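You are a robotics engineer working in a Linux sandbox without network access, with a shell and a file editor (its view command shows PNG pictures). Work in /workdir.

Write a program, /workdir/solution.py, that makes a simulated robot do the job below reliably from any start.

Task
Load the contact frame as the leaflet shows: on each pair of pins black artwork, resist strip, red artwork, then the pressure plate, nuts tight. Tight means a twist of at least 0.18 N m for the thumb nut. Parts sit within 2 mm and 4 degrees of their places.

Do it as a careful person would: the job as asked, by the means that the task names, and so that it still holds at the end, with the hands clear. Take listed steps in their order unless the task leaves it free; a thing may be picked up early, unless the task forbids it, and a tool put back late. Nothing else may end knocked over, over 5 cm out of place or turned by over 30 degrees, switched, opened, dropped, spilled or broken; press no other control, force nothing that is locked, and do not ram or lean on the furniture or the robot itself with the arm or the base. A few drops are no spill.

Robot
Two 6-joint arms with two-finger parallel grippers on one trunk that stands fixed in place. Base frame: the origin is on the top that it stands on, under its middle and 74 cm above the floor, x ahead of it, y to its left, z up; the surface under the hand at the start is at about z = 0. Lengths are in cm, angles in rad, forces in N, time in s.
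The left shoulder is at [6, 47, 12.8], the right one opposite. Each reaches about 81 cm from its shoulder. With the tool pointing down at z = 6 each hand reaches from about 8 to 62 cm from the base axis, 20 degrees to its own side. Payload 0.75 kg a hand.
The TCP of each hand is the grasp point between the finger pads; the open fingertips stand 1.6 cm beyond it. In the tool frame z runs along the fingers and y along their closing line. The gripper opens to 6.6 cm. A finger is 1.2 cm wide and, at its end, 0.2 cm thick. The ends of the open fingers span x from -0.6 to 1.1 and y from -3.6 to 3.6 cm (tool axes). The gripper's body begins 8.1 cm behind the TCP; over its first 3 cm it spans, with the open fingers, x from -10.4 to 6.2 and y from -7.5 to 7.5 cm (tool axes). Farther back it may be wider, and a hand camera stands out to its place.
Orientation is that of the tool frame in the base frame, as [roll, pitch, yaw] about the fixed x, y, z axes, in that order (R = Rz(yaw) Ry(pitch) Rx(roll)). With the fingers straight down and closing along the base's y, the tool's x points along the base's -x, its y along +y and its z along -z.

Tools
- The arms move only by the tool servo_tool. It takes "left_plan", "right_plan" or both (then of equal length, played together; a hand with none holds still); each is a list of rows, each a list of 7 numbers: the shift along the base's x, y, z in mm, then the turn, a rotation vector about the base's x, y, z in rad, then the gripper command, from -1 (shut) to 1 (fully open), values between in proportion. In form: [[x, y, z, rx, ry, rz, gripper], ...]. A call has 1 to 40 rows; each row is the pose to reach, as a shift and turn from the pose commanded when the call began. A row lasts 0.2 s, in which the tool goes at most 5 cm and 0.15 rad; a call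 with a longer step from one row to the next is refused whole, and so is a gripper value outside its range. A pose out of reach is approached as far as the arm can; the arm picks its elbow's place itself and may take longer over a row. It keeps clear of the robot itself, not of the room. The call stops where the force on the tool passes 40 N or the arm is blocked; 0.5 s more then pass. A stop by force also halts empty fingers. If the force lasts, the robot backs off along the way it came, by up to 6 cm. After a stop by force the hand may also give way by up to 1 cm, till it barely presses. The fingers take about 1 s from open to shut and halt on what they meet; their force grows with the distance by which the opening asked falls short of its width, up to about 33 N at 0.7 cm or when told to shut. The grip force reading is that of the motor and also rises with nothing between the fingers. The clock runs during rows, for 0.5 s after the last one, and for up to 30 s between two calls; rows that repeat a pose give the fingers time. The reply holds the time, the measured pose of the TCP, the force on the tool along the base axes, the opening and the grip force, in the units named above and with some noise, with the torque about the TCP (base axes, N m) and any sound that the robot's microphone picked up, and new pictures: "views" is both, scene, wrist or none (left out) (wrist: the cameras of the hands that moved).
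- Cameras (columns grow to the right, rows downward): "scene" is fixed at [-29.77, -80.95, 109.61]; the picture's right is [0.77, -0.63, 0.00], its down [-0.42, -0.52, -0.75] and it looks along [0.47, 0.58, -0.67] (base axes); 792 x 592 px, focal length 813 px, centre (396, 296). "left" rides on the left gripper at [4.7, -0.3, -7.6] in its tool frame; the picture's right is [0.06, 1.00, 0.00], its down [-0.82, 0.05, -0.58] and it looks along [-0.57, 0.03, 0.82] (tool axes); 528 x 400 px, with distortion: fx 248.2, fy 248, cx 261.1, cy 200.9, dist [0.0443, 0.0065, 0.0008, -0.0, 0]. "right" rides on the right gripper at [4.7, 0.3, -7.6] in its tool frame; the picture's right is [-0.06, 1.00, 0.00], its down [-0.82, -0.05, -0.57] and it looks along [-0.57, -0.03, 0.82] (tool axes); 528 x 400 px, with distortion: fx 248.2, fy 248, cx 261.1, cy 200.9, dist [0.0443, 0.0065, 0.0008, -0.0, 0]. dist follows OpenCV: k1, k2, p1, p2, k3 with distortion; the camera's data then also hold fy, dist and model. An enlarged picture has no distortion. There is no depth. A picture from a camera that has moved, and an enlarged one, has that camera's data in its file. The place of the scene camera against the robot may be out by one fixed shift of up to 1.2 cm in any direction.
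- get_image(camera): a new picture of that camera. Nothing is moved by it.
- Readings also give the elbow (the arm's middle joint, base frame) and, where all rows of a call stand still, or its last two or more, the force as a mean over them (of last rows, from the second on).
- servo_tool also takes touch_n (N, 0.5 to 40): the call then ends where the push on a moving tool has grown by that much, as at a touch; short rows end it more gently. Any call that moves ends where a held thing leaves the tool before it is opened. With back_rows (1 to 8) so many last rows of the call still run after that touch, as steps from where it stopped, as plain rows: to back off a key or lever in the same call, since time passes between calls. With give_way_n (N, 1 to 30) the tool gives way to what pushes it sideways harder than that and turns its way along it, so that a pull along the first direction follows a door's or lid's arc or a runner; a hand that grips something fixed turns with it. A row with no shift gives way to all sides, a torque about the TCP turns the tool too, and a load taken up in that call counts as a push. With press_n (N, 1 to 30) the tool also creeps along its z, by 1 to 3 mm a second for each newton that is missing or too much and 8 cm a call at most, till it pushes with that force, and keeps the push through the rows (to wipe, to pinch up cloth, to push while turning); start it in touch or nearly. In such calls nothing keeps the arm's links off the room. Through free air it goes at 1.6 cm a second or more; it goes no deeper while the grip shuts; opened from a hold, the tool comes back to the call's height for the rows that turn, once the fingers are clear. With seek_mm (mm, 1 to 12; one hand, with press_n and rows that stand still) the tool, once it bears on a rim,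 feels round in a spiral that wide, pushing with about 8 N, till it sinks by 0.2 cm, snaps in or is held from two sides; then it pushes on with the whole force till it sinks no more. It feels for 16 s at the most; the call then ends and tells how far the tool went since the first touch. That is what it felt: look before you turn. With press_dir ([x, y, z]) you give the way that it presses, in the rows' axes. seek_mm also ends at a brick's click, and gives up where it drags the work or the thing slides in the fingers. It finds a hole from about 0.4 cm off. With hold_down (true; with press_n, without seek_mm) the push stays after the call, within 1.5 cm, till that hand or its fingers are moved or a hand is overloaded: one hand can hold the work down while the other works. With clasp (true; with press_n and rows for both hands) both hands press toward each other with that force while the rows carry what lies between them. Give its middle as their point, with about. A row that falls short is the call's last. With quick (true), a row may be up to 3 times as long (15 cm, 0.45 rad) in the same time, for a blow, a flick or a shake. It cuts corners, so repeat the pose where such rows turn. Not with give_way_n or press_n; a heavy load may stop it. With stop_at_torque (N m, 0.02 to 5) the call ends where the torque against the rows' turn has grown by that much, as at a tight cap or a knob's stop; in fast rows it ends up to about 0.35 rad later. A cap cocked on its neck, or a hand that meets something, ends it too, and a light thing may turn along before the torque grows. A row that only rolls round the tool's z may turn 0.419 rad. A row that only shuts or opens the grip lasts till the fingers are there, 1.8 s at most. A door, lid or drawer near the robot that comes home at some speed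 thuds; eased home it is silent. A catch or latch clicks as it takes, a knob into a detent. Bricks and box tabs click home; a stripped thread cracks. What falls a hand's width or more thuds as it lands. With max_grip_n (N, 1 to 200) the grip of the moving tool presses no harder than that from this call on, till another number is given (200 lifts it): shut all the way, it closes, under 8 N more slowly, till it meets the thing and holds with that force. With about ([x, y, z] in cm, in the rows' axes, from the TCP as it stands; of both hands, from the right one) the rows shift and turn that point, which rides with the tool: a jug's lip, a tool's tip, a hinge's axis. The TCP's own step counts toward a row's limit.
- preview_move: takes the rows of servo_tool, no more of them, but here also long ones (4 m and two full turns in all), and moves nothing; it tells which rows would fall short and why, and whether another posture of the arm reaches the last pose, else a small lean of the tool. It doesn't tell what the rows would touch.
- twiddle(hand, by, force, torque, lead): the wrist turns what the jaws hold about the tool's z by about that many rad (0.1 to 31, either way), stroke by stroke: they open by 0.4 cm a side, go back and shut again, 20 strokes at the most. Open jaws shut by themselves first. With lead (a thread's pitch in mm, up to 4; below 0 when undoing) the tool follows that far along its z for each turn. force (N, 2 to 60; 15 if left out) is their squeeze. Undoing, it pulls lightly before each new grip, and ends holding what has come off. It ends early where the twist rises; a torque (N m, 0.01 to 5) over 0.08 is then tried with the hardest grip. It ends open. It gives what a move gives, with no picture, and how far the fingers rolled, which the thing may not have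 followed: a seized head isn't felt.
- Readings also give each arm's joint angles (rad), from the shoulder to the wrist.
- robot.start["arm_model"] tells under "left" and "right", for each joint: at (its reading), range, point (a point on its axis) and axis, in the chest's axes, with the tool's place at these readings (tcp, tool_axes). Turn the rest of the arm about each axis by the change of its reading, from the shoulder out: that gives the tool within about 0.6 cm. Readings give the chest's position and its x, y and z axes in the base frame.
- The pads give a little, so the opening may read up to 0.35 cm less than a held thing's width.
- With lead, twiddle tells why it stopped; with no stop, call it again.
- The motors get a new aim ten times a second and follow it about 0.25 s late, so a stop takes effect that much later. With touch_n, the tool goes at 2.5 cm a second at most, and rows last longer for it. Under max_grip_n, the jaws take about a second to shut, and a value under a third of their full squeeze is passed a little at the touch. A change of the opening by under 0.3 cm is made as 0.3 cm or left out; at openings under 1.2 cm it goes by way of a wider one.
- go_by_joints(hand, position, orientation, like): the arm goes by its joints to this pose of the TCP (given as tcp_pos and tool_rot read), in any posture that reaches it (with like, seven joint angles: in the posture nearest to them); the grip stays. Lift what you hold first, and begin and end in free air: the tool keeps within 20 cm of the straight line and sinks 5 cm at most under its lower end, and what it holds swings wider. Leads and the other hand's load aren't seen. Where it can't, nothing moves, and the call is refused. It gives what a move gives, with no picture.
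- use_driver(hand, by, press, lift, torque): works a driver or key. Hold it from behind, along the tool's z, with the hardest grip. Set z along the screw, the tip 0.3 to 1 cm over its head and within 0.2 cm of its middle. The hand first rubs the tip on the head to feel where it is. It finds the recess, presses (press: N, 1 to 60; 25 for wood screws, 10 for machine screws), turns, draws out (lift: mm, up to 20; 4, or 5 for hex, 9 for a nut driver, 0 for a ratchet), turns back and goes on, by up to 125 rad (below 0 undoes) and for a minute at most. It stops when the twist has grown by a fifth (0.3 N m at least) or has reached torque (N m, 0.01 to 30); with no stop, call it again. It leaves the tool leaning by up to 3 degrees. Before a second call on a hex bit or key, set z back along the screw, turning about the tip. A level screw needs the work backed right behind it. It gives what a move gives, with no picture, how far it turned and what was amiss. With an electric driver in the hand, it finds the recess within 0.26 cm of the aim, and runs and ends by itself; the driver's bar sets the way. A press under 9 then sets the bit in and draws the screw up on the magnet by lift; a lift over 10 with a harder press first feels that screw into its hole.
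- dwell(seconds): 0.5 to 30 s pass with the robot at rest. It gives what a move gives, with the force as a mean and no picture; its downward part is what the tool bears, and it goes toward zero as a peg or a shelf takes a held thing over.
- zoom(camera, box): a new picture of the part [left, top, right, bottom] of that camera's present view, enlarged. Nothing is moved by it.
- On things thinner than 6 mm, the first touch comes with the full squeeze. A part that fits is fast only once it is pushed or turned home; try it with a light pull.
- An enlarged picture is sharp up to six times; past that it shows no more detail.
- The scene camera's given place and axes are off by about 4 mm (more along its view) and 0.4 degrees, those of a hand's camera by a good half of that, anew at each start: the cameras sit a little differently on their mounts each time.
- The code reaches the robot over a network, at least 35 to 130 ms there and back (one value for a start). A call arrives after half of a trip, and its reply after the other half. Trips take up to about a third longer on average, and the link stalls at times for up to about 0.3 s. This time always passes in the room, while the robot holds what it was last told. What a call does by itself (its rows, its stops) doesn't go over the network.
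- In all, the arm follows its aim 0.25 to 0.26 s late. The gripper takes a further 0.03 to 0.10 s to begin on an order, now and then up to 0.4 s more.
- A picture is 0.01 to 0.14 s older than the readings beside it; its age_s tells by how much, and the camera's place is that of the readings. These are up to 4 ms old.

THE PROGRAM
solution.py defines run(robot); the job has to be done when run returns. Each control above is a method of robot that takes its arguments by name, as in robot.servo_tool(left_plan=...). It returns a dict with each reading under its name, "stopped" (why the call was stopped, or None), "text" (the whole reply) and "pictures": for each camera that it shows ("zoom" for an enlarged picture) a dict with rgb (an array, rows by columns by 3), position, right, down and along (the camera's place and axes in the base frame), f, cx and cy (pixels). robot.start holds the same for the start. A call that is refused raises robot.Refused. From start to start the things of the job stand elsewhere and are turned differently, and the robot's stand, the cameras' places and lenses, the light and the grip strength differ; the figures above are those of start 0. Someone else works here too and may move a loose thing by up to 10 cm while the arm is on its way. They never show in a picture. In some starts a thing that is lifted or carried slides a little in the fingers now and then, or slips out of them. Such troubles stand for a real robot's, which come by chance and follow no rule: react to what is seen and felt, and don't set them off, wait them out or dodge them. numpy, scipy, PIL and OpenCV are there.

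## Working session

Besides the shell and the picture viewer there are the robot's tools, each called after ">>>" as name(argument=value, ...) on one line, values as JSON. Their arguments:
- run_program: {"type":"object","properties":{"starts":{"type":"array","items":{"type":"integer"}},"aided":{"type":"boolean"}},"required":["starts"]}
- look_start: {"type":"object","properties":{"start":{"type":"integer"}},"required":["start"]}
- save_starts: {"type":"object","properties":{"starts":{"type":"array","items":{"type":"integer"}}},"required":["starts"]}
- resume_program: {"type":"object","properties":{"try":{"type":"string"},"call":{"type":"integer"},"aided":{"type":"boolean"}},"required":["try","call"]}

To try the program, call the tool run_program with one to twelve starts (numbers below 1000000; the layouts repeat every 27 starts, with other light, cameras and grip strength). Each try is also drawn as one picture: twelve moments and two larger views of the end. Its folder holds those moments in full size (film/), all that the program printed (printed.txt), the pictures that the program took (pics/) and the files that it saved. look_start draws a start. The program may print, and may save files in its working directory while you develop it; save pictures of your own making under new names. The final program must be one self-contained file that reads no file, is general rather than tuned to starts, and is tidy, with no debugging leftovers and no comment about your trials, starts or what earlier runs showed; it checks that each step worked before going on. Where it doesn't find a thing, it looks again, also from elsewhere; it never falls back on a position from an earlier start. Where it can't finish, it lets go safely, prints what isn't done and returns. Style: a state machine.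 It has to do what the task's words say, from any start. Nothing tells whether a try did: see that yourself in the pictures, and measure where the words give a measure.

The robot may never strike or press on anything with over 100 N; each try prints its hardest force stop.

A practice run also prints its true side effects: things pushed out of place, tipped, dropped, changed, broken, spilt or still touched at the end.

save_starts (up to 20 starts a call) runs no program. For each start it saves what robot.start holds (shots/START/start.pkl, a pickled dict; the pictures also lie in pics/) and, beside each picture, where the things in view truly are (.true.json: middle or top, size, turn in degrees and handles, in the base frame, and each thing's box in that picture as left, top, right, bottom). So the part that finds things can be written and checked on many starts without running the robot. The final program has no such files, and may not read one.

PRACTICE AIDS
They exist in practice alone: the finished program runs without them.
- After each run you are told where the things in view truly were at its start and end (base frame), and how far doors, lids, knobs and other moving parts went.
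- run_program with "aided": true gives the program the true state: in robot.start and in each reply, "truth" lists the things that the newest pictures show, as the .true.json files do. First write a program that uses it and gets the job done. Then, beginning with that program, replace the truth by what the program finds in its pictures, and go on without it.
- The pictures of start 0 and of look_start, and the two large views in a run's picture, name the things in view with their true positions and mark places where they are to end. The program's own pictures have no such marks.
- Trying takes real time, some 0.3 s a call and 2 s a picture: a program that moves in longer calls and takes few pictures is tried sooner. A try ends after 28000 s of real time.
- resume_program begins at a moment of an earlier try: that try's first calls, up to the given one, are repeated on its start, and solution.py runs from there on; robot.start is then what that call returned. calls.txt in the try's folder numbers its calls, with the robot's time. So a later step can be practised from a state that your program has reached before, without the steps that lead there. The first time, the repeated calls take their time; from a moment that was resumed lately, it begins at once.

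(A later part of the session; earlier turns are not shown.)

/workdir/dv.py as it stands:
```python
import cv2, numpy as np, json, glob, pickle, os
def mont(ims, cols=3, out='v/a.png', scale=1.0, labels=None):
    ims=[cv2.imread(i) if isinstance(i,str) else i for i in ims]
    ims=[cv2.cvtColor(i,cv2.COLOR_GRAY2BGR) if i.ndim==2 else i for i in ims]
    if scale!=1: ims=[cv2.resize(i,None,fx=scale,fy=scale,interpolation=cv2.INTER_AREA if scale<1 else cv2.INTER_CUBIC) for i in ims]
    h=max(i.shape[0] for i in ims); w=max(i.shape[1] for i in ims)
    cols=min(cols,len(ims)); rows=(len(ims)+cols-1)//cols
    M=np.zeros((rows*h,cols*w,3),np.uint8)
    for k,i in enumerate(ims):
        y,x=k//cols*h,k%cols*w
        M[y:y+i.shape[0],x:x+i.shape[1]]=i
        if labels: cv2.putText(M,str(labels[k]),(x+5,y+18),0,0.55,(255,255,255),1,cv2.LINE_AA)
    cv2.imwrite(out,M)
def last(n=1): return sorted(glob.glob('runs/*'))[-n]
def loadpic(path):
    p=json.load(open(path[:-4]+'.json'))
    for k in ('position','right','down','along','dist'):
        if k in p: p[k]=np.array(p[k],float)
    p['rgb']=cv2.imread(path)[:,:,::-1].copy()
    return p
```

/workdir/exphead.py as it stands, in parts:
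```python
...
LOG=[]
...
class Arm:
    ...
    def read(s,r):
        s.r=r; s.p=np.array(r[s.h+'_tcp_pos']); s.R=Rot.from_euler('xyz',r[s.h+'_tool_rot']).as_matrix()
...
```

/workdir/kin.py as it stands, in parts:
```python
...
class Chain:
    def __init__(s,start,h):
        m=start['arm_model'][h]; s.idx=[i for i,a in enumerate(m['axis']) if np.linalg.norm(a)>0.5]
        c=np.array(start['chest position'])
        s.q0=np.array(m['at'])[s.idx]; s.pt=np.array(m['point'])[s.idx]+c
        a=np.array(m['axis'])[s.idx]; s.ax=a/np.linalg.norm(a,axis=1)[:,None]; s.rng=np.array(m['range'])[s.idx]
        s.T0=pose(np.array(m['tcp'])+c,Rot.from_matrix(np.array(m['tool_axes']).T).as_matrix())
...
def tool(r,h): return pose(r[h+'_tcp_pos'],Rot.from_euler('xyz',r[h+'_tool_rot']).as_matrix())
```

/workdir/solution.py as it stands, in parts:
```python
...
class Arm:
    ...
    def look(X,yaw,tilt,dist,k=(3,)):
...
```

View /workdir/v/a.png

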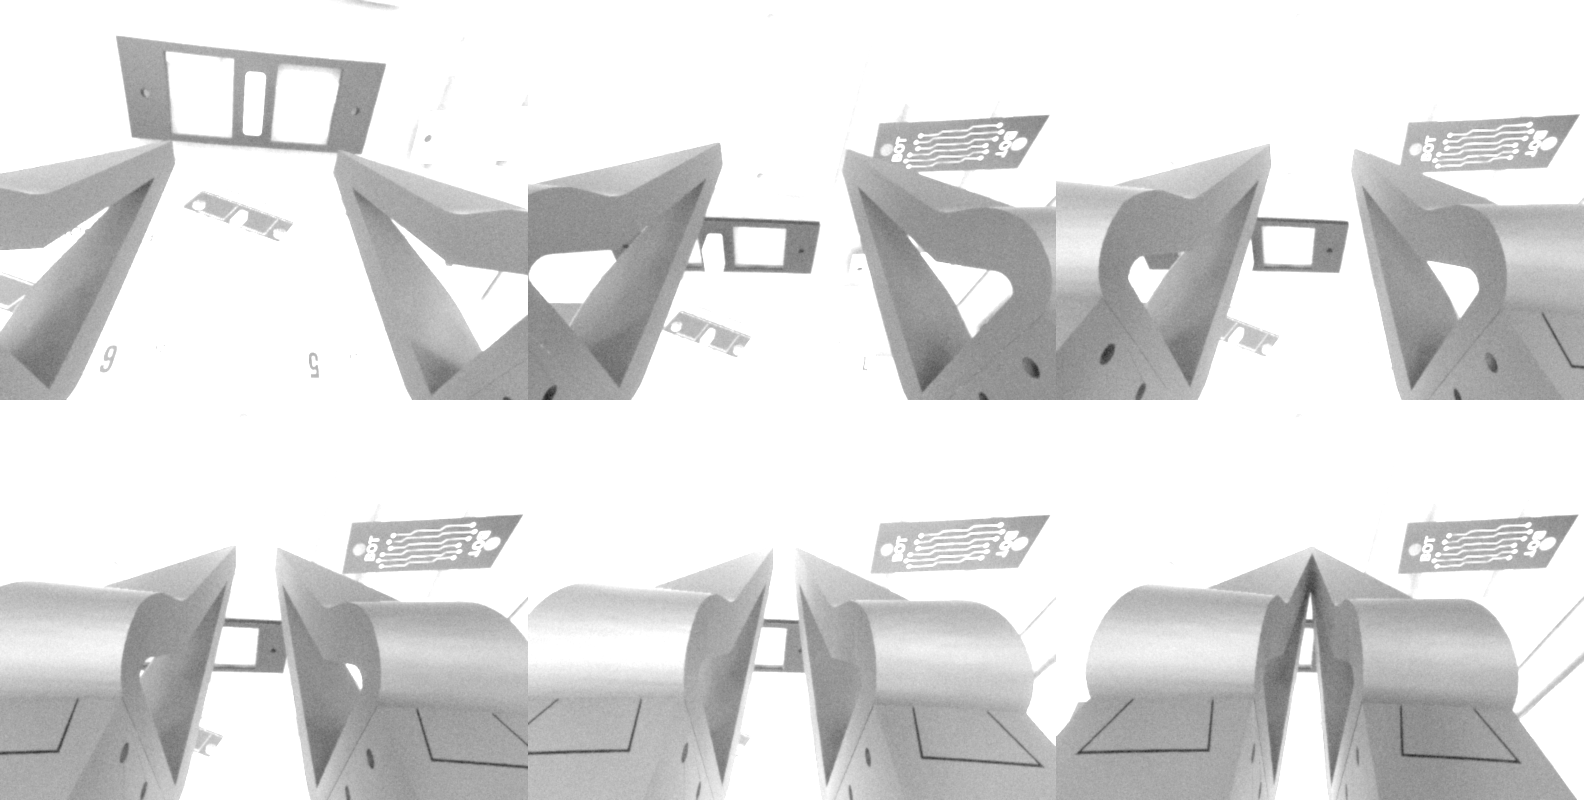

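```bash
cd /workdir; mkdir -p src; cat > src/10_geom.py <<'EOF'
import copy
from dataclasses import dataclass, field

import cv2
import numpy as np
from scipy.spatial.transform import Rotation

# ---------------------------------------------------------------------------
# Geometry. Lengths are in cm, poses are 4 x 4 matrices.
# ---------------------------------------------------------------------------

X_AXIS, Y_AXIS, Z_AXIS = np.eye(3)
DEG = np.pi / 180


def unit(v):
    v = np.asarray(v, float)
    return v / np.maximum(np.linalg.norm(v, axis=-1, keepdims=True), 1e-12)


def norm(v):
    return float(np.linalg.norm(v))


def wrap(angle, period=2 * np.pi):
    return (angle + period / 2) % period - period / 2


def rot(vector):
    return cv2.Rodrigues(np.asarray(vector, float))[0]


def rot_vector(R):
    return Rotation.from_matrix(R).as_rotvec()


def pose(position=(0, 0, 0), R=None):
    T = np.eye(4)
    T[:3, 3] = position
    if R is not None:
        T[:3, :3] = R
    return T


def shift(x=0.0, y=0.0, z=0.0):
    return pose((x, y, z))


def turn(axis, angle):
    return pose(R=rot(np.asarray(axis) * angle))


def flat_pose(x, y, z, yaw):
    return pose((x, y, z), rot(Z_AXIS * yaw))


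def inv(T):
    return pose(-T[:3, :3].T @ T[:3, 3], T[:3, :3].T)


def apply(T, points):
    return np.asarray(points, float) @ T[:3, :3].T + T[:3, 3]


def yaw_of(T):
    return float(np.arctan2(T[1, 0], T[0, 0]))


def angle_between(a, b):
    return float(np.arccos(np.clip(unit(a) @ unit(b), -1, 1)))


def rot_between(a, b):
    """The least rotation that takes direction a to direction b."""
    return rot(unit(np.cross(a, b)) * angle_between(a, b))


def pose_gap(A, B):
    """Shift and rotation vector, in base axes, that lead from pose A to pose B."""
    return np.r_[B[:3, 3] - A[:3, 3], rot_vector(B[:3, :3] @ A[:3, :3].T)]


def moved(T, gap):
    return pose(T[:3, 3] + gap[:3], rot(gap[3:]) @ T[:3, :3])
EOF
cat > src/20_edges.py <<'EOF'


# ---------------------------------------------------------------------------
# Pictures, and fitting a part's edges to them
# ---------------------------------------------------------------------------

# How the (red, green) values change from outside an edge to inside it.
BRIGHT, DARK, RED, EITHER = (0.4, 0.92), (-0.7, -0.7), (0.45, -0.9), (0.0, 0.0)


class View:
    """One picture with its lens. Points are given in the camera's own axes."""

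    def __init__(self, picture):
        self.rgb = picture["rgb"]
        self.size = np.array(self.rgb.shape[1::-1])
        axes = np.c_[picture["right"], picture["down"], picture["along"]]
        self.read_pose = pose(picture["position"], Rotation.from_matrix(axes).as_matrix())
        self.f = np.array([picture["f"], picture.get("fy", picture["f"])], float)
        self.centre = np.array([picture["cx"], picture["cy"]], float) - 0.5
        self.dist = np.array(picture.get("dist", np.zeros(5)), float)
        self.free = np.ones(self.rgb.shape[:2], np.uint8)
        self.smoothed = {}

    def pixels(self, points):
        xy = points[..., :2] / np.maximum(points[..., 2:], 0.05)
        if self.dist.any():
            k1, k2, p1, p2, k3 = self.dist
            x, y = xy[..., 0], xy[..., 1]
            r2 = np.minimum(x * x + y * y, 4.0)
            gain = 1 + r2 * (k1 + r2 * (k2 + r2 * k3))
            xy = np.stack([x * gain + 2 * p1 * x * y + p2 * (r2 + 2 * x * x),
                           y * gain + p1 * (r2 + 2 * y * y) + 2 * p2 * x * y], -1)
        return xy * self.f + self.centre

    def shows(self, pixels, margin=3):
        inside = np.all((pixels >= margin) & (pixels <= self.size - 1 - margin), -1)
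        at = np.clip(np.rint(pixels), 0, self.size - 1).astype(int)
        return inside & (self.free[at[..., 1], at[..., 0]] > 0)

    def sample(self, pixels, blur=0.8):
        """Red and green values at these pixels (the safelight leaves no blue)."""
        if blur not in self.smoothed:
            self.smoothed[blur] = cv2.GaussianBlur(self.rgb[..., :2].astype(np.float32), (0, 0), blur)
        grid = pixels.reshape(-1, pixels.shape[-2], 2).astype(np.float32)
        values = cv2.remap(self.smoothed[blur], grid, None, cv2.INTER_LINEAR,
                           borderMode=cv2.BORDER_REPLICATE)
        return values.reshape(pixels.shape)


@dataclass
class Edges:
    """Points on edges, with the edge's direction, the way to its inside, and its look."""
    at: np.ndarray
    along: np.ndarray
    inward: np.ndarray
    tone: np.ndarray
    weight: np.ndarray

    @staticmethod
    def make(at, along, inward, tone, weight):
        def each(v):
            return np.broadcast_to(np.asarray(v, float), (len(at), np.shape(v)[-1]))
        return Edges(at, each(along), each(inward), each(tone), np.full(len(at), float(weight)))

    @staticmethod
    def join(parts):
        return Edges(*(np.concatenate(column) for column in zip(*(p.columns() for p in parts))))

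    def columns(self):
        return self.at, self.along, self.inward, self.tone, self.weight

    def only(self, keep):
        return Edges(*(column[keep] for column in self.columns()))

    def placed(self, T):
        R = T[:3, :3].T
        return Edges(apply(T, self.at), self.along @ R, self.inward @ R, self.tone, self.weight)


def line(a, b, inward, tone, weight=1.0, step=0.2, trim=0.1):
    a, b = np.asarray(a, float), np.asarray(b, float)
    length = norm(b - a)
    s = np.linspace(trim, length - trim, max(2, int(length / step)))
    return Edges.make(a + np.outer(s, unit(b - a)), unit(b - a), inward, tone, weight)


def circle(centre, radius, tone, weight=1.0, count=24):
    angle = (np.arange(count) + 0.5) * 2 * np.pi / count
    out = np.c_[np.cos(angle), np.sin(angle), np.zeros(count)]
    return Edges.make(np.asarray(centre) + radius * out, np.cross(Z_AXIS, out), -out, tone, weight)


def box_outline(eye, centre, half, z_range, tone, weight=1.0, step=0.2, silhouette=False):
    """A block's top edges; with silhouette, the lower edge of each side that faces the eye."""
    centre, parts = np.array([*centre, 0.0]), []
    for k, axis, other in ((0, X_AXIS, Y_AXIS), (1, Y_AXIS, X_AXIS)):
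        for out in (axis, -axis):
            middle = centre + out * half[k]
            facing = (eye - middle) @ out > 0
            middle = middle + Z_AXIS * z_range[0 if facing and silhouette else 1]
            parts.append(line(middle - other * half[1 - k], middle + other * half[1 - k],
                              -out, tone, weight, step))
    return Edges.join(parts)


def rod_sides(eye, foot, radius, z_range, tone, weight=1.0, step=0.1):
    """The two outlines of an upright cylinder."""
    foot = np.array([*foot, 0.0])
    to_eye = (eye - foot) * (1, 1, 0)
    cos = min(radius / max(norm(to_eye), 1e-6), 1.0)
    parts = []
    for side in (-1, 1):
        out = rot(Z_AXIS * side * np.arccos(cos)) @ unit(to_eye)
        a, b = (foot + out * radius + Z_AXIS * z for z in z_range)
        parts.append(line(a, b, -out, tone, weight, step, trim=0.05))
    edges = Edges.join(parts)
    return edges.only(np.full(len(edges.at), cos < 0.4))


@dataclass
class Solid:
    """A block or an upright rod that hides what lies behind it."""
    T: np.ndarray
    half: tuple
    round: bool = False

    def placed(self, T):
        return Solid(T @ self.T, self.half, self.round)

    def hides(self, eye, points, margin):
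        back = inv(self.T)
        start = apply(back, eye)
        ray = apply(back, points) - start
        ray[np.abs(ray) < 1e-9] = 1e-9
        half = np.asarray(self.half) + margin
        ends = (np.stack([-half, half])[:, None] - start) / ray
        enter, leave = ends.min(0).max(1), ends.max(0).min(1)
        if self.round:
            a, b = (ray[:, :2] ** 2).sum(1), ray[:, :2] @ start[:2]
            root = b * b - a * (start[:2] @ start[:2] - half[0] ** 2)
            spread = np.sqrt(np.maximum(root, 0))
            enter = np.maximum(enter, (-b - spread) / a)
            leave = np.where(root > 0, np.minimum(leave, (-b + spread) / a), -1)
        return (enter < leave) & (leave > 0) & (enter < 1)


def block(centre, half, z_range, round=False):
    low, high = z_range
    return Solid(shift(*centre, (low + high) / 2), (*half, (high - low) / 2), round)


def rod(centre, radius, z_range):
    return block(centre, (radius, radius), z_range, round=True)


def unhidden(edges, eye, solids, margin):
    keep = np.ones(len(edges.at), bool)
    for solid in solids:
        keep &= ~solid.hides(eye, edges.at, margin)
    return edges.only(keep)


def seen_edges(shape, T, others=()):
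    """The edges of a shape at pose T in camera axes that neither it nor the other solids hide."""
    eye = inv(T)[:3, 3]
    edges = unhidden(shape.edges(eye), eye, shape.solids, -0.02)
    return unhidden(edges, eye, [solid.placed(inv(T)) for solid in others], 0.12)


def project_edges(view, edges, T):
    """Pixel and inward pixel normal of each edge point, and whether the picture shows it."""
    placed = edges.placed(T)
    pixels = view.pixels(placed.at)
    tangent = unit(view.pixels(placed.at + 0.01 * placed.along) - pixels)
    normal = np.c_[-tangent[:, 1], tangent[:, 0]]
    inward = view.pixels(placed.at + 0.01 * placed.inward) - pixels
    normal *= np.where((normal * inward).sum(1) < 0, -1, 1)[:, None]
    return pixels, normal, view.shows(pixels) & (placed.at[:, 2] > 1)


def edge_strength(view, pixels, normal, tone, offsets, blur):
    """The step in colour, of the expected kind, at each offset along each normal."""
    tangent = np.c_[-normal[:, 1], normal[:, 0]]
    spacing = offsets[1] - offsets[0]
    steps = np.r_[offsets - spacing / 2, offsets[-1] + spacing / 2]
    track = pixels[:, None] + normal[:, None] * steps[:, None]
    values = sum(view.sample(track + tangent[:, None] * k * blur, blur) for k in (-2, 0, 2)) / 3
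    slope = np.diff(values, axis=1) / spacing * blur
    strength = np.where(tone.any(1)[:, None], np.maximum((slope * tone[:, None]).sum(2), 0),
                        np.linalg.norm(slope, axis=2))
    return strength * view.shows(track[:, 1:], 1)


def edge_candidates(view, pixels, normal, tone, reach):
    """Offsets and credibility of the three clearest edges along each normal."""
    blur = 0.8 if reach <= 5 else 1.3 if reach <= 14 else 2.2
    spacing = 1.0 if reach <= 14 else 2.0
    offsets = np.arange(-reach - spacing, reach + 1.5 * spacing, spacing)
    strength = edge_strength(view, pixels, normal, tone, offsets, blur)
    before, here, after = strength[:, :-2], strength[:, 1:-1], strength[:, 2:]
    peak = np.where((here > before) & (here >= after), here, 0)
    fine = 0.5 * (before - after) / np.minimum(before - 2 * here + after, -1e-6)
    best = np.argsort(-peak, axis=1)[:, :3]
    where = np.take_along_axis(offsets[1:-1] + spacing * np.clip(fine, -0.5, 0.5), best, 1)
    peak = np.take_along_axis(peak, best, 1)
    credit = peak ** 2 / (peak ** 2 + 2.5 ** 2) * np.sqrt(peak / np.maximum(peak[:, :1], 1e-6))
    return where, credit


@dataclass
class Fit:
    T: np.ndarray           # the shape's pose in camera axes
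    support: float          # share of its visible edge points that the pictures confirm
    count: int              # number of those visible points
    covariance: np.ndarray  # of shift and turn, in the shape's own axes

    def spread(self, point=(0, 0, 0)):
        """How uncertain a point of the shape is, along each of the shape's axes."""
        J = np.c_[np.eye(3), np.cross(np.eye(3), point).T]
        return np.sqrt(np.diag(J @ self.covariance @ J.T))


def fit_shape(views, shape, T, freedom, reaches, others=(), anchor=None):
    """Moves a shape, from pose T in camera axes, onto its edges in views from one camera place.

    freedom gives the expected deviation from anchor along and about the shape's own axes,
    reaches how far edges are sought in each round (cm, at the shape).
    """
    anchor = T if anchor is None else anchor
    prior = np.diag(1 / np.asarray(freedom, float) ** 2)
    information, support, count = prior, 0.0, 0
    for reach in reaches:
        edges, found = seen_edges(shape, T, others), []
        for view in views:
            pixels, normal, shown = project_edges(view, edges, T)
            if shown.sum() < 3:
                continue
            part = edges.only(shown)
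            scale = view.f[0] / np.median(apply(T, part.at)[:, 2])
            width = max(2.0, np.ceil(reach * scale))
            offsets, credit = edge_candidates(view, pixels[shown], normal[shown], part.tone, width)
            base = (pixels[shown] * normal[shown]).sum(1)
            noise = 0.35 + 0.004 * scale
            found.append((view, part, normal[shown], base[:, None] + offsets, credit, width, noise))
        if not found:
            return Fit(T, 0.0, 0, np.linalg.inv(prior))
        for narrowing in (0.6, 0.45, 0.33, 0.25, 0.2):
            off = inv(anchor) @ T
            information = prior.copy()
            pull = -prior @ np.r_[off[:3, 3], rot_vector(off[:3, :3])]
            support, count = 0.0, 0
            for view, part, normal, targets, credit, width, noise in found:
                points = apply(T, part.at)
                miss = targets - (view.pixels(points) * normal).sum(1)[:, None]
                sigma = max(width * narrowing, 1.6 * noise)
                share = credit * np.exp(-0.5 * (miss / sigma) ** 2)
                share /= share.sum(1, keepdims=True) + 0.15
                nf = normal * view.f / points[:, 2:]
                slope = np.c_[nf, -(nf * points[:, :2]).sum(1) / points[:, 2]] @ T[:3, :3]
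                J = np.c_[slope, np.cross(part.at, slope)]
                weight = part.weight / max(sigma, 2.5 * noise) ** 2
                information += (J * (share.sum(1) * weight)[:, None]).T @ J
                pull += J.T @ ((share * miss).sum(1) * weight)
                support += (credit * (np.abs(miss) < 3 * noise)).max(1) @ part.weight
                count += part.weight.sum()
            step = np.linalg.solve(information, pull)
            T = T @ pose(step[:3], rot(step[3:]))
    return Fit(T, support / count, int(count), np.linalg.inv(information))


def slide_onto(view, shape, T, reach, turns=(0.0,), others=()):
    """Coarse search: swings the line of sight by up to reach pixels till the edges match best."""
    edges = seen_edges(shape, T, others)
    image = cv2.GaussianBlur(view.rgb[..., :2].astype(np.float32), (0, 0), 1.6)
    slopes = [cv2.Sobel(image, cv2.CV_32F, dx, 1 - dx) / 8 * view.free[..., None] for dx in (1, 0)]
    span = np.arange(-reach, reach + 1, max(2, reach // 14))
    shifts = np.stack(np.meshgrid(span, span), -1).reshape(-1, 2)
    best = (-1.0, T)
    for angle in turns:
        turned = T @ turn(Z_AXIS, angle)
        pixels, normal, shown = project_edges(view, edges, turned)
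        use = np.flatnonzero(shown)[::max(1, shown.sum() // 150)]
        if len(use) < 5:
            continue
        at = np.clip(np.rint(pixels[use] + shifts[:, None]), 0, view.size - 1).astype(int)
        slope = sum(s[at[..., 1], at[..., 0]] * normal[use, k, None] for k, s in enumerate(slopes))
        tone = edges.tone[use]
        strength = np.where(tone.any(1), np.maximum((slope * tone).sum(2), 0),
                            np.linalg.norm(slope, axis=2))
        score = strength / (strength + 3) @ edges.weight[use] / edges.weight[use].sum()
        if score.max() > best[0]:
            middle = apply(turned, edges.at[use]).mean(0)
            aim = middle / middle[2] + np.r_[shifts[score.argmax()] / view.f, 0]
            best = (score.max(), pose(R=rot_between(middle, aim)) @ turned)
    return best[1]
EOF
cat > cal1.py <<'EOF'
exec(open('src/10_geom.py').read()+open('src/20_edges.py').read())
from dv import *
import kin, time
np.set_printoptions(suppress=True,linewidth=200,precision=3)
def draw(view,shape,T,others=(),im=None,col=(0,255,0),k=1):
    if im is None: im=cv2.resize(view.rgb[:,:,::-1],None,fx=k,fy=k,interpolation=cv2.INTER_CUBIC)
    e=seen_edges(shape,T,others); px,n,sh=project_edges(view,e,T)
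    for u in px[sh]: cv2.circle(im,tuple(np.rint(((u+.5)*k-.5)*16).astype(int)),10,col,-1,cv2.LINE_AA,4)
    return im
class FrameP:
    names='bx by bz hx hy yb zb xh rh ys rs zs rt'.split()
    def __init__(s,**kw):
        s.p=dict(bx=8,by=12,bz=1.0,hx=6.9,hy=1.9,yb=5,zb=2.2,xh=5.6,rh=.44,ys=10,rs=.3,zs=5.4,rt=0.22); s.p.update(kw); s.__dict__.update(s.p)
        s.solids=[block((0,y*s.yb),(s.hx,s.hy),(s.bz,s.zb)) for y in(-1,1)]+[rod((0,y*s.ys),s.rs,(s.bz,s.zs-.06)) for y in (-1,1)]
    def edges(s,eye):
        E=[box_outline(eye,(0,0),(s.bx,s.by),(0,s.bz),BRIGHT,0.4,0.301)]
        for y in (-1,1):
            E.append(box_outline(eye,(0,y*s.yb),(s.hx,s.hy),(s.bz,s.zb),BRIGHT,step=0.2013))
            for x in (-1,1): E.append(circle((x*s.xh,y*s.yb,s.zb),s.rh,DARK))
            E.append(rod_sides(eye,(0,y*s.ys),s.rs,(1.3,5.2),EITHER,0.5))
        return Edges.join(E)
def mask_open(v):
    cv2.fillPoly(v.free,[np.array([(0,168),(176,134),(182,165),(85,400),(0,400)]),np.array([(528,196),(334,143),(326,172),(400,400),(528,400)])],0)
if __name__=='__main__':
    F=FrameP(); W=shift(31,19,0); out={}; ims=[]
    for s in (0,1,9,10):
        d=f'runs/006_start{s}'; st,LOG=pickle.load(open(d+'/log.pkl','rb')); LOG=[l for l in LOG if l[0]=='cal']
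        res=[]; t0=time.time()
        for f,l in zip(sorted(glob.glob(d+'/pics/*_left.png'))[1:],LOG):
            v=View(loadpic(f)); mask_open(v); T0=inv(v.read_pose)@W
            T=slide_onto(v,F,T0,32,np.radians([-4,-2,0,2,4]))
            r=fit_shape([v],F,T,[2,2,2,.1,.1,.1],[0.8,0.5,0.3,0.15,0.1])
            res.append((f,l,v.read_pose,r))
            if len(res)%14==3: ims.append(draw(v,F,T0,im=draw(v,F,r.T),col=(255,100,0)))
        print(s,time.time()-t0,np.array([r[3].support for r in res]).round(2))
        out[s]=(st,[(f,l,C,r.T,r.support,r.covariance) for f,l,C,r in res])
    pickle.dump(out,open('cal1.pkl','wb')); mont(ims[::2],3)
EOF
python3 cal1.py
```

```text
0 4.116100549697876 [0.96 0.98 0.98 0.95 0.97 0.96 0.94 0.95 0.95 0.94 0.97 0.95 0.95 0.96 0.95 0.92 0.9  0.91 0.96 0.96 0.95 0.94 0.95 0.97 0.97 0.98 0.94 0.94 0.96 0.92 0.97 0.95 0.97 0.97 0.96 0.97 0.92 0.94 0.96
 0.98 0.98]
1 4.118418455123901 [0.99 0.97 0.98 0.97 0.95 0.96 0.94 0.97 0.95 0.93 0.98 0.98 0.97 0.96 0.96 0.96 0.91 0.91 0.97 0.97 0.96 0.98 0.98 0.98 0.97 0.95 0.98 0.95 0.96 0.97 0.94 0.96 0.97 0.97 0.98 0.97 0.92 0.91 0.99
 0.98 0.99]
9 4.055987596511841 [0.95 0.96 0.96 0.94 0.93 0.96 0.88 0.87 0.95 0.91 0.94 0.87 0.92 0.94 0.87 0.87 0.94 0.89 0.94 0.94 0.94 0.95 0.94 0.95 0.94 0.98 0.95 0.91 0.95 0.91 0.93 0.94 0.97 0.96 0.92 0.94 0.9  0.92 0.97
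 0.97 0.95]
10 4.249637603759766 [0.97 0.97 0.96 0.94 0.93 0.95 0.88 0.92 0.93 0.92 0.96 0.9  0.94 0.95 0.89 0.9  0.91 0.88 0.93 0.94 0.95 0.93 0.97 0.95 0.94 0.94 0.96 0.92 0.94 0.91 0.94 0.96 0.97 0.96 0.94 0.94 0.9  0.92 0.98
 0.97 0.98]
```

View /workdir/v/a.png

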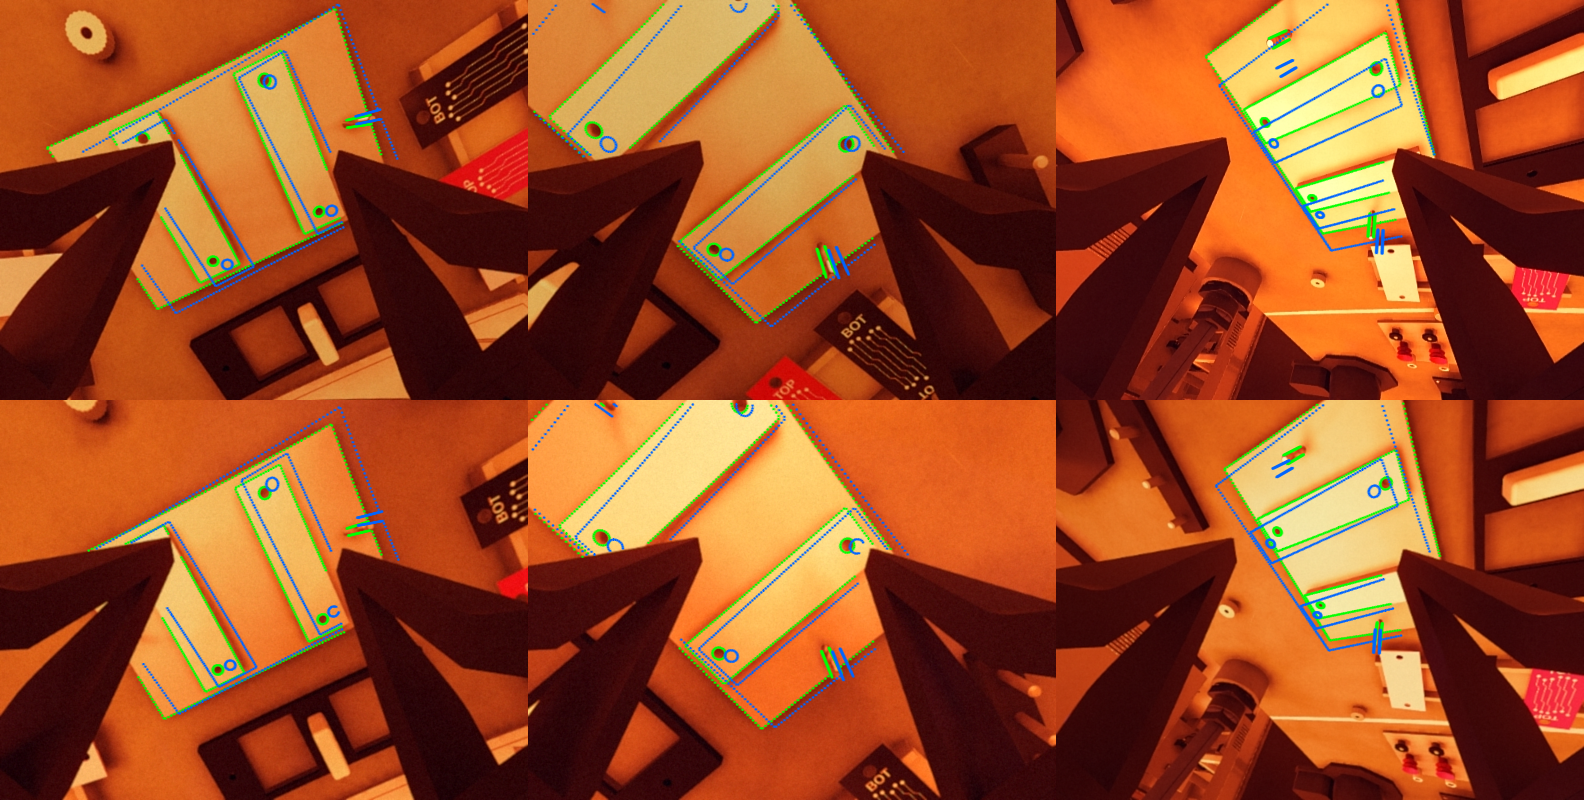

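```bash
cd /workdir; cat > geomfit.py <<'EOF'
from cal1 import *
def geom_fit(cls,P,items,free,iters=3,reach=2.0,verbose=True,prior=None):
    """items: list of [views,T,others]; joint refinement of shape parameters and per-item poses"""
    for it in range(iters):
        S=cls(**P); Ss=[cls(**{**P,k:S.p[k]+1e-4}) for k in free]
        H=np.eye(len(free))*1e-2; g=np.zeros(len(free)); rs=[]; keep=[]
        for item in items:
            views,T,others=item[:3]; eye=inv(T)[:3,3]; E=S.edges(eye); Es=[s.edges(eye) for s in Ss]
            ok=np.ones(len(E.at),bool)
            for so in S.solids: ok&=~so.hides(eye,E.at,-0.02)
            for so in others: ok&=~so.placed(inv(T)).hides(eye,E.at,0.12)
            A=[];B=[];R=[];Wt=[]
            for v in views:
                px,n,sh=project_edges(v,E,T); sh&=ok
                if sh.sum()<5: continue
                sc=v.f[0]/np.median(apply(T,E.at[sh])[:,2]); noise=0.35+0.004*sc
                off,cr=edge_candidates(v,px[sh],n[sh],E.tone[sh],max(reach,np.ceil(0.06*sc)))
                k=(cr*np.exp(-.5*(off/(3*noise))**2)).argmax(1); r=off[np.arange(len(k)),k]; c=cr[np.arange(len(k)),k]
                w=c*E.weight[sh]/(1+(r/(2*noise))**2)**2/noise**2
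                f=lambda e,T_:((v.pixels(apply(T_,e.at[sh]))-px[sh])*n[sh]).sum(1)
                A.append(np.array([f(E,T@pose(d[:3],rot(d[3:])))/1e-4 for d in np.eye(6)*1e-4]).T)
                B.append(np.array([f(e,T)/1e-4 if len(e.at)==len(E.at) else 0*r for e in Es]).T); R.append(r); Wt.append(w)
            if not A: continue
            A,B,R,Wt=map(np.concatenate,(A,B,R,Wt))
            AA=(A*Wt[:,None]).T@A+np.diag(1/np.array(prior or [1,1,1,.1,.1,.1])**2); AB=(A*Wt[:,None]).T@B; Ar=(A*Wt[:,None]).T@R
            H+=(B*Wt[:,None]).T@B-AB.T@np.linalg.solve(AA,AB); g+=(B*Wt[:,None]).T@R-AB.T@np.linalg.solve(AA,Ar)
            keep.append((item,AA,AB,Ar)); rs.append(np.sqrt((Wt*R*R).sum()/Wt.sum()))
        d=np.linalg.solve(H,g); P={**S.p,**{k:S.p[k]+x for k,x in zip(free,d)}}
        for item,AA,AB,Ar in keep:
            s=np.linalg.solve(AA,Ar-AB@d); item[1]=item[1]@pose(s[:3],rot(s[3:]))
    if verbose: print('rms',np.mean(rs).round(3),{k:(round(float(P[k]),3),round(float(e),3)) for k,e in zip(free,np.sqrt(np.diag(np.linalg.inv(H))))})
    return P
if __name__=='__main__':
    out=pickle.load(open('cal1.pkl','rb'))
    for s,(st,res) in out.items():
        items=[]
        for f,l,C,T,sup,cov in res:
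            v=View(loadpic(f)); mask_open(v); items.append([[v],T,()])
        geom_fit(FrameP,{},items,'bx by bz hx hy xh rh ys rs'.split(),iters=5)
EOF
python3 geomfit.py
```

```text
rms 0.15 {'bx': (7.985, 0.002), 'by': (11.98, 0.002), 'bz': (0.939, 0.003), 'hx': (6.906, 0.001), 'hy': (1.893, 0.0), 'xh': (5.605, 0.001), 'rh': (0.384, 0.001), 'ys': (9.997, 0.002), 'rs': (0.3, 0.001)}
rms 0.141 {'bx': (7.967, 0.002), 'by': (11.972, 0.002), 'bz': (0.933, 0.003), 'hx': (6.895, 0.001), 'hy': (1.884, 0.0), 'xh': (5.605, 0.001), 'rh': (0.396, 0.001), 'ys': (10.005, 0.002), 'rs': (0.3, 0.001)}
rms 0.172 {'bx': (7.98, 0.002), 'by': (11.981, 0.002), 'bz': (0.939, 0.004), 'hx': (6.907, 0.001), 'hy': (1.895, 0.0), 'xh': (5.607, 0.001), 'rh': (0.376, 0.001), 'ys': (10.002, 0.002), 'rs': (0.299, 0.001)}
rms 0.16 {'bx': (7.981, 0.002), 'by': (11.979, 0.002), 'bz': (0.933, 0.004), 'hx': (6.902, 0.001), 'hy': (1.89, 0.0), 'xh': (5.606, 0.001), 'rh': (0.381, 0.001), 'ys': (10.003, 0.002), 'rs': (0.296, 0.001)}
```

```bash
cd /workdir; sed -i 's/bx=8,by=12,bz=1.0,/bx=7.98,by=11.98,bz=0.935,/; s/rh=.44,/rh=.40,/' cal1.py; python3 cal1.py >/dev/null; cat > cal2.py <<'EOF'
from cal1 import *
from scipy.optimize import least_squares
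out=pickle.load(open('cal1.pkl','rb')); W=shift(31,19,0)
def data(s):
    st,res=out[s]; ch=kin.Chain(st,'left'); D=[]
    X=[inv(kin.tool(l[3],'left'))@C for f,l,C,T,sup,cov in res]
    X=pose(np.mean([x[:3,3] for x in X],0),Rotation.from_matrix([x[:3,:3] for x in X]).mean().as_matrix())
    for f,l,C,T,sup,cov in res:
        Tr=C@inv(X); Tt=W@inv(T)@inv(X); q=ch.ik(Tr,np.array(l[3]['left_joint angles'])[ch.idx]); qt=ch.ik(Tt,q)
        D.append((q,qt,Tr,Tt))
    return ch,X,D
if __name__=='__main__':
    np.set_printoptions(precision=2)
    for s in out:
        ch,X,D=data(s); print(s)
        for q,qt,Tr,Tt in D[::(3 if s==0 else 8)]:
            g=pose_gap(Tr,Tt); print(q,'dq',np.degrees(qt-q),'world',g[:3],np.degrees(g[3:]))
EOF
python3 cal2.py
```

```text
0
[ 0.93  0.2   1.66 -0.01  1.57  0.9 ] dq [-0.13  0.09 -0.14 -0.57  0.4   3.55] world [0.18 0.22 0.05] [ 1.2  -1.09  3.36]
[ 0.74  0.18  1.74  0.19  1.4  -0.09] dq [-0.22  0.2  -0.21 -0.74  0.23  3.58] world [ 0.28  0.27 -0.07] [ 1.53 -0.24  3.4 ]
[ 0.7   0.26  1.48 -0.01  1.71 -0.9 ] dq [ 0.    0.52 -0.72 -0.78  0.17  3.73] world [ 0.38  0.02 -0.01] [ 1.37 -1.3   3.43]
[ 0.85  0.11  1.53 -0.17  1.51 -1.57] dq [ 0.26  0.35 -0.42 -0.79 -0.09  3.97] world [ 0.24 -0.13  0.03] [-0.13 -1.17  3.57]
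[ 0.59  0.16  1.76  0.28  1.28 -2.44] dq [ 0.36  0.4  -0.58 -0.7   0.07  4.29] world [ 0.17 -0.14 -0.05] [1.27 0.35 3.52]
[ 0.75  0.    1.95 -0.03  1.2  -1.58] dq [ 0.09  0.41 -0.37 -0.67 -0.11  3.85] world [ 0.29 -0.04 -0.06] [ 0.35 -0.61  3.51]
[ 1.    0.06  1.78 -0.28  1.37 -0.69] dq [-0.18  0.28 -0.35 -0.66 -0.03  3.45] world [0.38 0.02 0.06] [-0.42 -1.3   3.3 ]
[ 0.87  0.36  1.35 -0.13  1.81 -0.25] dq [-0.08  0.38 -0.62 -0.84  0.28  3.49] world [0.37 0.08 0.06] [ 1.06 -1.9   3.2 ]
[0.71 0.47 1.42 0.17 1.8  0.23] dq [-0.05  0.21 -0.38 -0.85  0.26  3.71] world [ 0.27  0.2  -0.01] [ 2.5  -1.22  2.88]
[0.98 0.01 1.62 0.02 1.49 1.12] dq [-0.25  0.18 -0.06 -0.41  0.38  3.37] world [ 0.21  0.24 -0.09] [0.66 0.   3.59]
[0.6  0.06 2.01 0.41 1.16 1.19] dq [ 0.13 -0.28  0.44 -0.69 -0.11  3.9 ] world [-0.14  0.26 -0.11] [1.52 0.73 3.21]
[0.9  0.11 1.81 0.04 1.11 2.29] dq [ 0.23 -0.04  0.09 -0.39  0.15  3.88] world [-0.09  0.06 -0.03] [0.2  0.28 3.49]
[ 1.04  0.41  1.34 -0.12  1.7   1.9 ] dq [ 0.22  0.04  0.05 -0.55  0.23  3.83] world [-0.01  0.09 -0.  ] [ 0.73 -1.54  3.33]
[0.74 0.22 1.71 0.32 1.41 0.69] dq [-0.14  0.01  0.05 -0.69  0.29  3.64] world [ 0.11  0.32 -0.08] [1.93 0.2  3.21]
1
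[ 0.93  0.2   1.67 -0.01  1.57  0.9 ] dq [-1.17 -1.22  1.78  3.76 -2.18  1.05] world [-0.56 -0.27 -0.16] [-3.26  1.64  3.36]
[ 1.03 -0.05  1.77 -0.33  1.42 -1.11] dq [-0.58 -0.54  0.64  3.67 -1.52  1.76] world [-0.71 -0.54 -0.38] [-3.53  2.2   2.37]
[ 0.61  0.2   1.52  0.06  1.66 -1.54] dq [-0.74 -1.07  1.57  3.63 -2.39  1.47] world [-0.35 -0.71 -0.08] [-3.66  0.4   2.92]
[0.71 0.46 1.42 0.18 1.79 0.24] dq [-1.24 -0.89  1.76  3.6  -2.37  0.74] world [-0.2  -0.4  -0.16] [-3.05  0.87  3.47]
[0.56 0.11 1.99 0.48 1.12 1.5 ] dq [-1.26 -1.21  1.94  4.06 -1.98  0.38] world [ 0.02 -0.23  0.31] [-2.99  0.85  4.51]
[0.85 0.12 1.83 0.14 1.34 0.81] dq [-1.34 -0.97  1.49  4.   -2.02  0.75] world [-0.3  -0.39  0.05] [-3.34  1.68  3.88]
9
[ 0.93  0.2   1.67 -0.    1.57  0.91] dq [-2.36  0.37 -0.45  1.4   2.23 -0.48] world [0.42 0.97 0.2 ] [0.79 2.5  2.3 ]
[ 1.03 -0.05  1.76 -0.34  1.42 -1.11] dq [-2.33  1.19 -1.18  1.99  2.03 -0.35] world [ 0.46  0.72 -0.31] [0.73 2.69 2.91]
[ 0.62  0.21  1.51  0.06  1.66 -1.53] dq [-1.25  1.22 -1.49  1.42  2.55  0.68] world [0.09 0.33 0.11] [0.3  2.63 1.94]
[0.71 0.47 1.41 0.18 1.79 0.24] dq [-1.78  1.13 -1.55  1.16  2.88  0.23] world [0.48 0.67 0.35] [0.71 2.62 1.81]
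[0.57 0.12 1.98 0.47 1.12 1.52] dq [-1.73  0.83 -0.64  1.58  2.61  0.14] world [0.06 0.47 0.11] [-0.33  3.21  1.58]
[0.85 0.13 1.82 0.14 1.34 0.81] dq [-2.44  0.71 -0.59  1.76  2.42 -0.59] world [0.38 0.85 0.05] [0.53 3.01 2.16]
10
[ 0.93  0.2   1.66 -0.01  1.58  0.91] dq [-1.93  0.37 -0.29  2.9   1.4   0.52] world [-0.07  0.34  0.05] [-0.42  2.99  3.24]
[ 1.03 -0.05  1.77 -0.34  1.42 -1.11] dq [-1.55  0.3  -0.14  3.02  1.43  0.87] world [-0.36  0.49 -0.41] [-0.48  3.14  3.25]
[ 0.61  0.2   1.51  0.06  1.66 -1.54] dq [-1.28  0.19 -0.26  2.71  1.54  1.21] world [-0.35  0.11  0.19] [-1.11  2.65  2.72]
[0.71 0.47 1.41 0.17 1.8  0.24] dq [-1.56  0.69 -0.91  2.82  1.83  1.02] world [0.07 0.08 0.35] [-0.61  2.81  2.93]
[0.56 0.11 1.98 0.48 1.13 1.51] dq [-1.8   0.46 -0.33  2.82  1.65  0.77] world [0.18 0.12 0.32] [-1.4   3.1   3.21]
[0.85 0.13 1.82 0.13 1.34 0.82] dq [-2.03  0.43 -0.3   3.16  1.51  0.4 ] world [-0.02  0.25  0.11] [-0.75  3.33  3.35]
```

```bash
cd /workdir; cat > cal3.py <<'EOF'
from cal2 import *
np.set_printoptions(precision=2)
def grav(ch,q):
    # horizontal lever arms about shoulder, elbow, forearm roll, wrist pitch of three point masses
    T,J=ch.fk(q,True); ax=J[3:].T
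    return J[2]
def model(ch,q,x,use):
    dq=x['off']*1; T,J=ch.fk(q,True)
    if 'sag' in use: dq=dq+x['sag']*J[2]/40
    if 'sag2' in use:
        Jc=J[2]+np.cross(J[3:].T,T[:3,:3]@[-3,0,-11])[:,2]; dq=dq+x['sag2']*Jc/40
    if 'scale' in use: dq=dq+x['scale']*(q-np.array([.8,.2,1.6,0,1.5,0]))
    if 'back' in use: dq=dq+x['back']*x['dir']
    T=ch.fk(q+dq)
    if 'tool' in use: T=T@pose(x['tool'][:3]*10,rot(x['tool'][3:]))
    if 'toolp' in use: T=T@pose(x['toolp'][:3]*10)
    if 'base' in use: T=moved(T,x['base']*[10,10,10,1,1,1])
    return T
for use in (['off'],['off','toolp'],['off','tool'],['off','tool','base'],['off','tool','sag2'],['off','tool','scale'],['off','tool','back'],['off','tool','sag2','back'],['off','tool','base','sag2','back']):
  print(use)
  for s in out:
    ch,X,D=data(s); Q=np.array([d[0] for d in D]); dirs=np.sign(np.diff(Q,axis=0,prepend=Q[:1]))
    def res(p):
        x=dict(zip(use,p.reshape(-1,6)))
        r=np.array([pose_gap(model(ch,q,{**x,'dir':dr},use),Tt) for (q,qt,Tr,Tt),dr in zip(D,dirs)])
        return np.r_[(r*[1,1,1,15,15,15]).ravel(),p*0.5]
    r=least_squares(res,np.zeros(6*len(use))); e=r.fun[:6*len(D)].reshape(-1,6)
    print('  ',s,'mm',e[:,:3].std(0)*10,'deg',np.degrees(e[:,3:].std(0)/15),*([np.degrees(r.x)] if use in(['off','tool'],['off','tool','sag2','back']) else []))
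EOF
python3 cal3.py
```

```text
['off']
   0 mm [1.54 1.39 0.48] deg [0.12 0.2  0.08]
   1 mm [1.44 1.98 0.94] deg [0.11 0.15 0.17]
   9 mm [1.73 2.42 1.06] deg [0.25 0.3  0.05]
   10 mm [0.97 0.98 0.43] deg [0.17 0.19 0.05]
['off', 'toolp']
   0 mm [0.45 0.35 0.46] deg [0.11 0.2  0.06]
   1 mm [0.61 0.73 0.81] deg [0.11 0.15 0.15]
   9 mm [0.46 0.97 0.87] deg [0.26 0.29 0.08]
   10 mm [0.36 0.5  0.37] deg [0.17 0.18 0.05]
['off', 'tool']
   0 mm [0.46 0.35 0.46] deg [0.07 0.14 0.05] [ 0.08  0.15 -0.03 -0.57 -0.07  1.9   0.05  1.23 -0.38 -0.18  0.07 -1.9 ]
   1 mm [0.61 0.73 0.81] deg [0.07 0.1  0.15] [-0.91 -1.15  1.5   3.79 -2.01  0.66 -0.94  1.12  0.31 -0.01  0.14 -0.65]
   9 mm [0.46 0.97 0.87] deg [0.26 0.29 0.08] [-1.82  0.71 -1.16  1.59  2.82  0.08 -1.22  1.43  1.22  0.    0.03 -0.07]
   10 mm [0.36 0.51 0.37] deg [0.14 0.17 0.05] [-1.65  0.28 -0.26  2.89  1.57  0.42 -0.8  -0.03  0.11  0.11  0.07 -0.42]
['off', 'tool', 'base']
   0 mm [0.38 0.2  0.22] deg [0.07 0.13 0.04]
   1 mm [0.32 0.22 0.21] deg [0.07 0.1  0.03]
   9 mm [0.47 0.2  0.2 ] deg [0.05 0.16 0.04]
   10 mm [0.32 0.22 0.2 ] deg [0.06 0.11 0.04]
['off', 'tool', 'sag2']
   0 mm [0.46 0.31 0.21] deg [0.09 0.13 0.04]
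   1 mm [0.49 0.58 0.31] deg [0.14 0.15 0.08]
   9 mm [0.51 0.88 0.26] deg [0.33 0.22 0.05]
   10 mm [0.37 0.48 0.23] deg [0.16 0.14 0.04]
['off', 'tool', 'scale']
   0 mm [0.42 0.23 0.21] deg [0.08 0.13 0.07]
   1 mm [0.37 0.39 0.32] deg [0.13 0.11 0.11]
   9 mm [0.57 0.64 0.23] deg [0.31 0.24 0.1 ]
   10 mm [0.42 0.43 0.22] deg [0.16 0.14 0.05]
['off', 'tool', 'back']
   0 mm [0.44 0.32 0.4 ] deg [0.07 0.12 0.06]
   1 mm [0.58 0.58 0.69] deg [0.1  0.11 0.14]
   9 mm [0.55 0.9  0.69] deg [0.28 0.25 0.09]
   10 mm [0.38 0.48 0.33] deg [0.14 0.16 0.05]
['off', 'tool', 'sag2', 'back']
   0 mm [0.44 0.3  0.21] deg [0.09 0.12 0.05] [ 0.07  0.71 -0.19 -0.56 -0.14  1.9   0.1   1.22 -0.6  -0.18  0.08 -1.9   0.    0.55 -0.28  0.27 -0.32 -2.38 -0.04 -0.01  0.   -0.03  0.   -0.03]
   1 mm [0.46 0.5  0.3 ] deg [0.12 0.15 0.09] [-0.92 -2.22  1.94  3.78 -1.4   0.67 -1.57  1.14  1.88  0.   -0.05 -0.67 -0.   -0.97  1.17 -4.96 -3.96  1.06  0.08  0.01 -0.    0.04  0.02  0.03]
   9 mm [0.56 0.84 0.23] deg [0.32 0.23 0.06] [-1.83  1.85 -1.58  1.61  2.62  0.07 -1.03  1.43  0.66 -0.    0.09 -0.06 -0.    1.12 -0.77  1.71  0.64 -3.75 -0.05 -0.01  0.01 -0.03 -0.02 -0.03]
   10 mm [0.38 0.46 0.23] deg [0.16 0.15 0.04] [-1.65  0.69 -0.48  2.89  1.52  0.42 -0.77 -0.02 -0.04  0.11  0.08 -0.42 -0.    0.41 -0.35  0.2  -0.22 -2.62 -0.02 -0.01 -0.01 -0.01 -0.   -0.01]
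['off', 'tool', 'base', 'sag2', 'back']
   0 mm [0.36 0.21 0.2 ] deg [0.07 0.12 0.04]
   1 mm [0.31 0.22 0.19] deg [0.06 0.1  0.04]
   9 mm [0.42 0.2  0.18] deg [0.06 0.15 0.04]
   10 mm [0.31 0.22 0.2 ] deg [0.06 0.11 0.03]
```

```bash
cd /workdir; cat > cal4.py <<'EOF'
from cal1 import *
np.set_printoptions(precision=1)
for s in (0,1,9,10):
    st,LOG=pickle.load(open(f'runs/006_start{s}/log.pkl','rb')); ch=kin.Chain(st,'left')
    T0=kin.tool(st,'left'); prev=T0; E=[];Dr=[];G=[];TAU=[]
    for tag,p,R,r in LOG:
        qr=np.array(r['left_joint angles'])[ch.idx]; q=ch.ik(kin.tool(r,'left'),qr)
        Tc=pose(p,R); g=pose_gap(prev,Tc)
        # assume the first command was exactly tool-down
        Rc=R@T0[:3,:3].T@np.diag([-1.,1,-1]); c=ch.ik(pose(p,Rc),q); cb=ch.ik(moved(pose(p,Rc),-0.15*g),q); prev=Tc
        T,J=ch.fk(q,True); tau=J.T@np.r_[np.array(r['left_wrist_force'])/100,r['left_wrist_torque']]
        E.append((c-q)*1000); Dr.append((c-cb)*1000); G.append(J[2]+np.cross(J[3:].T,T[:3,:3]@[-2,0,-13])[:,2]); TAU.append(tau)
    E,Dr,G,TAU=map(np.array,(E,Dr,G,TAU))
    print(s)
    for j in range(6):
        k=np.abs(Dr[:,j])>6
        A=np.c_[np.ones(k.sum()),np.sign(Dr[k,j]),G[k,j]-G[k,j].mean()]; x=np.linalg.lstsq(A,E[k,j],rcond=None)[0]
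        B=np.c_[np.ones(len(E)),TAU[:,j],G[:,j]-G[:,j].mean()]; y=np.linalg.lstsq(B,E[:,j],rcond=None)[0]
        print('  j',j,k.sum(),'b,d,g',x.round(2).tolist(),'res',(E[k,j]-A@x).std().round(1),'| b,1/kp,g',y.round(2).tolist(),'res',(E[:,j]-B@y).std().round(1),'G',G[:,j].mean().round(1),G[:,j].std().round(1))
EOF
python3 cal4.py
```

```text
0
  j 0 34 b,d,g [-0.58, 2.6, 0.0] res 3.1 | b,1/kp,g [-0.65, -2.58, 0.0] res 3.5 G 0.0 0.0
  j 1 38 b,d,g [-12.68, 16.61, 0.55] res 4.1 | b,1/kp,g [-8.47, -0.69, -1.61] res 14.0 G -38.8 4.4
  j 2 40 b,d,g [1.08, 8.73, -0.99] res 4.1 | b,1/kp,g [1.82, -2.44, -0.58] res 3.9 G -28.6 1.4
  j 3 38 b,d,g [-0.01, 5.76, -1.91] res 4.9 | b,1/kp,g [0.7, -4.59, 0.71] res 6.7 G 0.1 1.4
  j 4 40 b,d,g [-8.51, 4.43, 0.67] res 4.9 | b,1/kp,g [-9.14, 2.44, 0.64] res 4.7 G 0.3 1.2
  j 5 41 b,d,g [0.15, 4.56, 0.21] res 6.5 | b,1/kp,g [0.21, -39.85, 1.54] res 7.7 G -0.0 0.3
1
  j 0 34 b,d,g [-0.12, 2.92, 0.0] res 3.4 | b,1/kp,g [-0.6, -3.29, 0.0] res 4.2 G 0.0 0.0
  j 1 38 b,d,g [-9.45, 17.93, 0.5] res 5.6 | b,1/kp,g [-3.4, -6.08, -1.93] res 14.7 G -38.7 4.4
  j 2 40 b,d,g [-4.16, 7.14, -1.17] res 5.7 | b,1/kp,g [-4.0, -2.39, -1.01] res 5.5 G -28.5 1.4
  j 3 37 b,d,g [-1.01, 6.04, -2.44] res 6.2 | b,1/kp,g [-0.48, -1.96, 0.43] res 7.7 G 0.1 1.3
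  j 4 40 b,d,g [-5.96, 5.45, -0.11] res 6.4 | b,1/kp,g [-6.09, 2.97, 0.21] res 6.6 G 0.3 1.2
  j 5 41 b,d,g [-0.81, 3.96, -1.22] res 5.9 | b,1/kp,g [-0.34, 27.12, 1.18] res 6.9 G -0.0 0.3
9
  j 0 34 b,d,g [-0.94, 3.99, 0.0] res 2.6 | b,1/kp,g [-1.31, -2.43, 0.0] res 4.4 G 0.0 0.0
  j 1 38 b,d,g [-13.01, 16.59, 0.72] res 4.0 | b,1/kp,g [-8.64, -1.61, -1.43] res 13.6 G -38.8 4.4
  j 2 40 b,d,g [2.26, 8.03, -0.1] res 4.4 | b,1/kp,g [2.99, -2.59, 0.11] res 4.0 G -28.6 1.4
  j 3 38 b,d,g [-0.11, 5.98, -2.2] res 5.1 | b,1/kp,g [0.68, -7.42, 0.81] res 6.6 G 0.1 1.4
  j 4 40 b,d,g [-9.58, 4.82, 0.57] res 4.4 | b,1/kp,g [-9.92, 2.32, 0.88] res 5.0 G 0.3 1.2
  j 5 41 b,d,g [-0.76, 4.98, -0.18] res 6.1 | b,1/kp,g [-0.46, -46.12, 2.78] res 7.6 G -0.0 0.3
10
  j 0 34 b,d,g [-0.95, 3.15, 0.0] res 4.0 | b,1/kp,g [-1.53, -3.33, 0.0] res 4.6 G 0.0 0.0
  j 1 38 b,d,g [-11.91, 16.86, 0.44] res 4.3 | b,1/kp,g [-6.77, -3.39, -1.75] res 14.0 G -38.8 4.4
  j 2 41 b,d,g [0.14, 7.08, -0.94] res 4.7 | b,1/kp,g [0.48, -2.38, -0.48] res 4.7 G -28.6 1.4
  j 3 38 b,d,g [-0.3, 6.73, -2.66] res 6.3 | b,1/kp,g [0.46, -3.51, 0.49] res 8.0 G 0.1 1.4
  j 4 40 b,d,g [-7.95, 4.63, 0.51] res 5.7 | b,1/kp,g [-8.03, 2.35, 0.89] res 6.0 G 0.3 1.2
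  j 5 41 b,d,g [-2.44, 4.82, -1.31] res 7.9 | b,1/kp,g [-2.58, -59.11, -0.48] res 9.0 G -0.0 0.3
```

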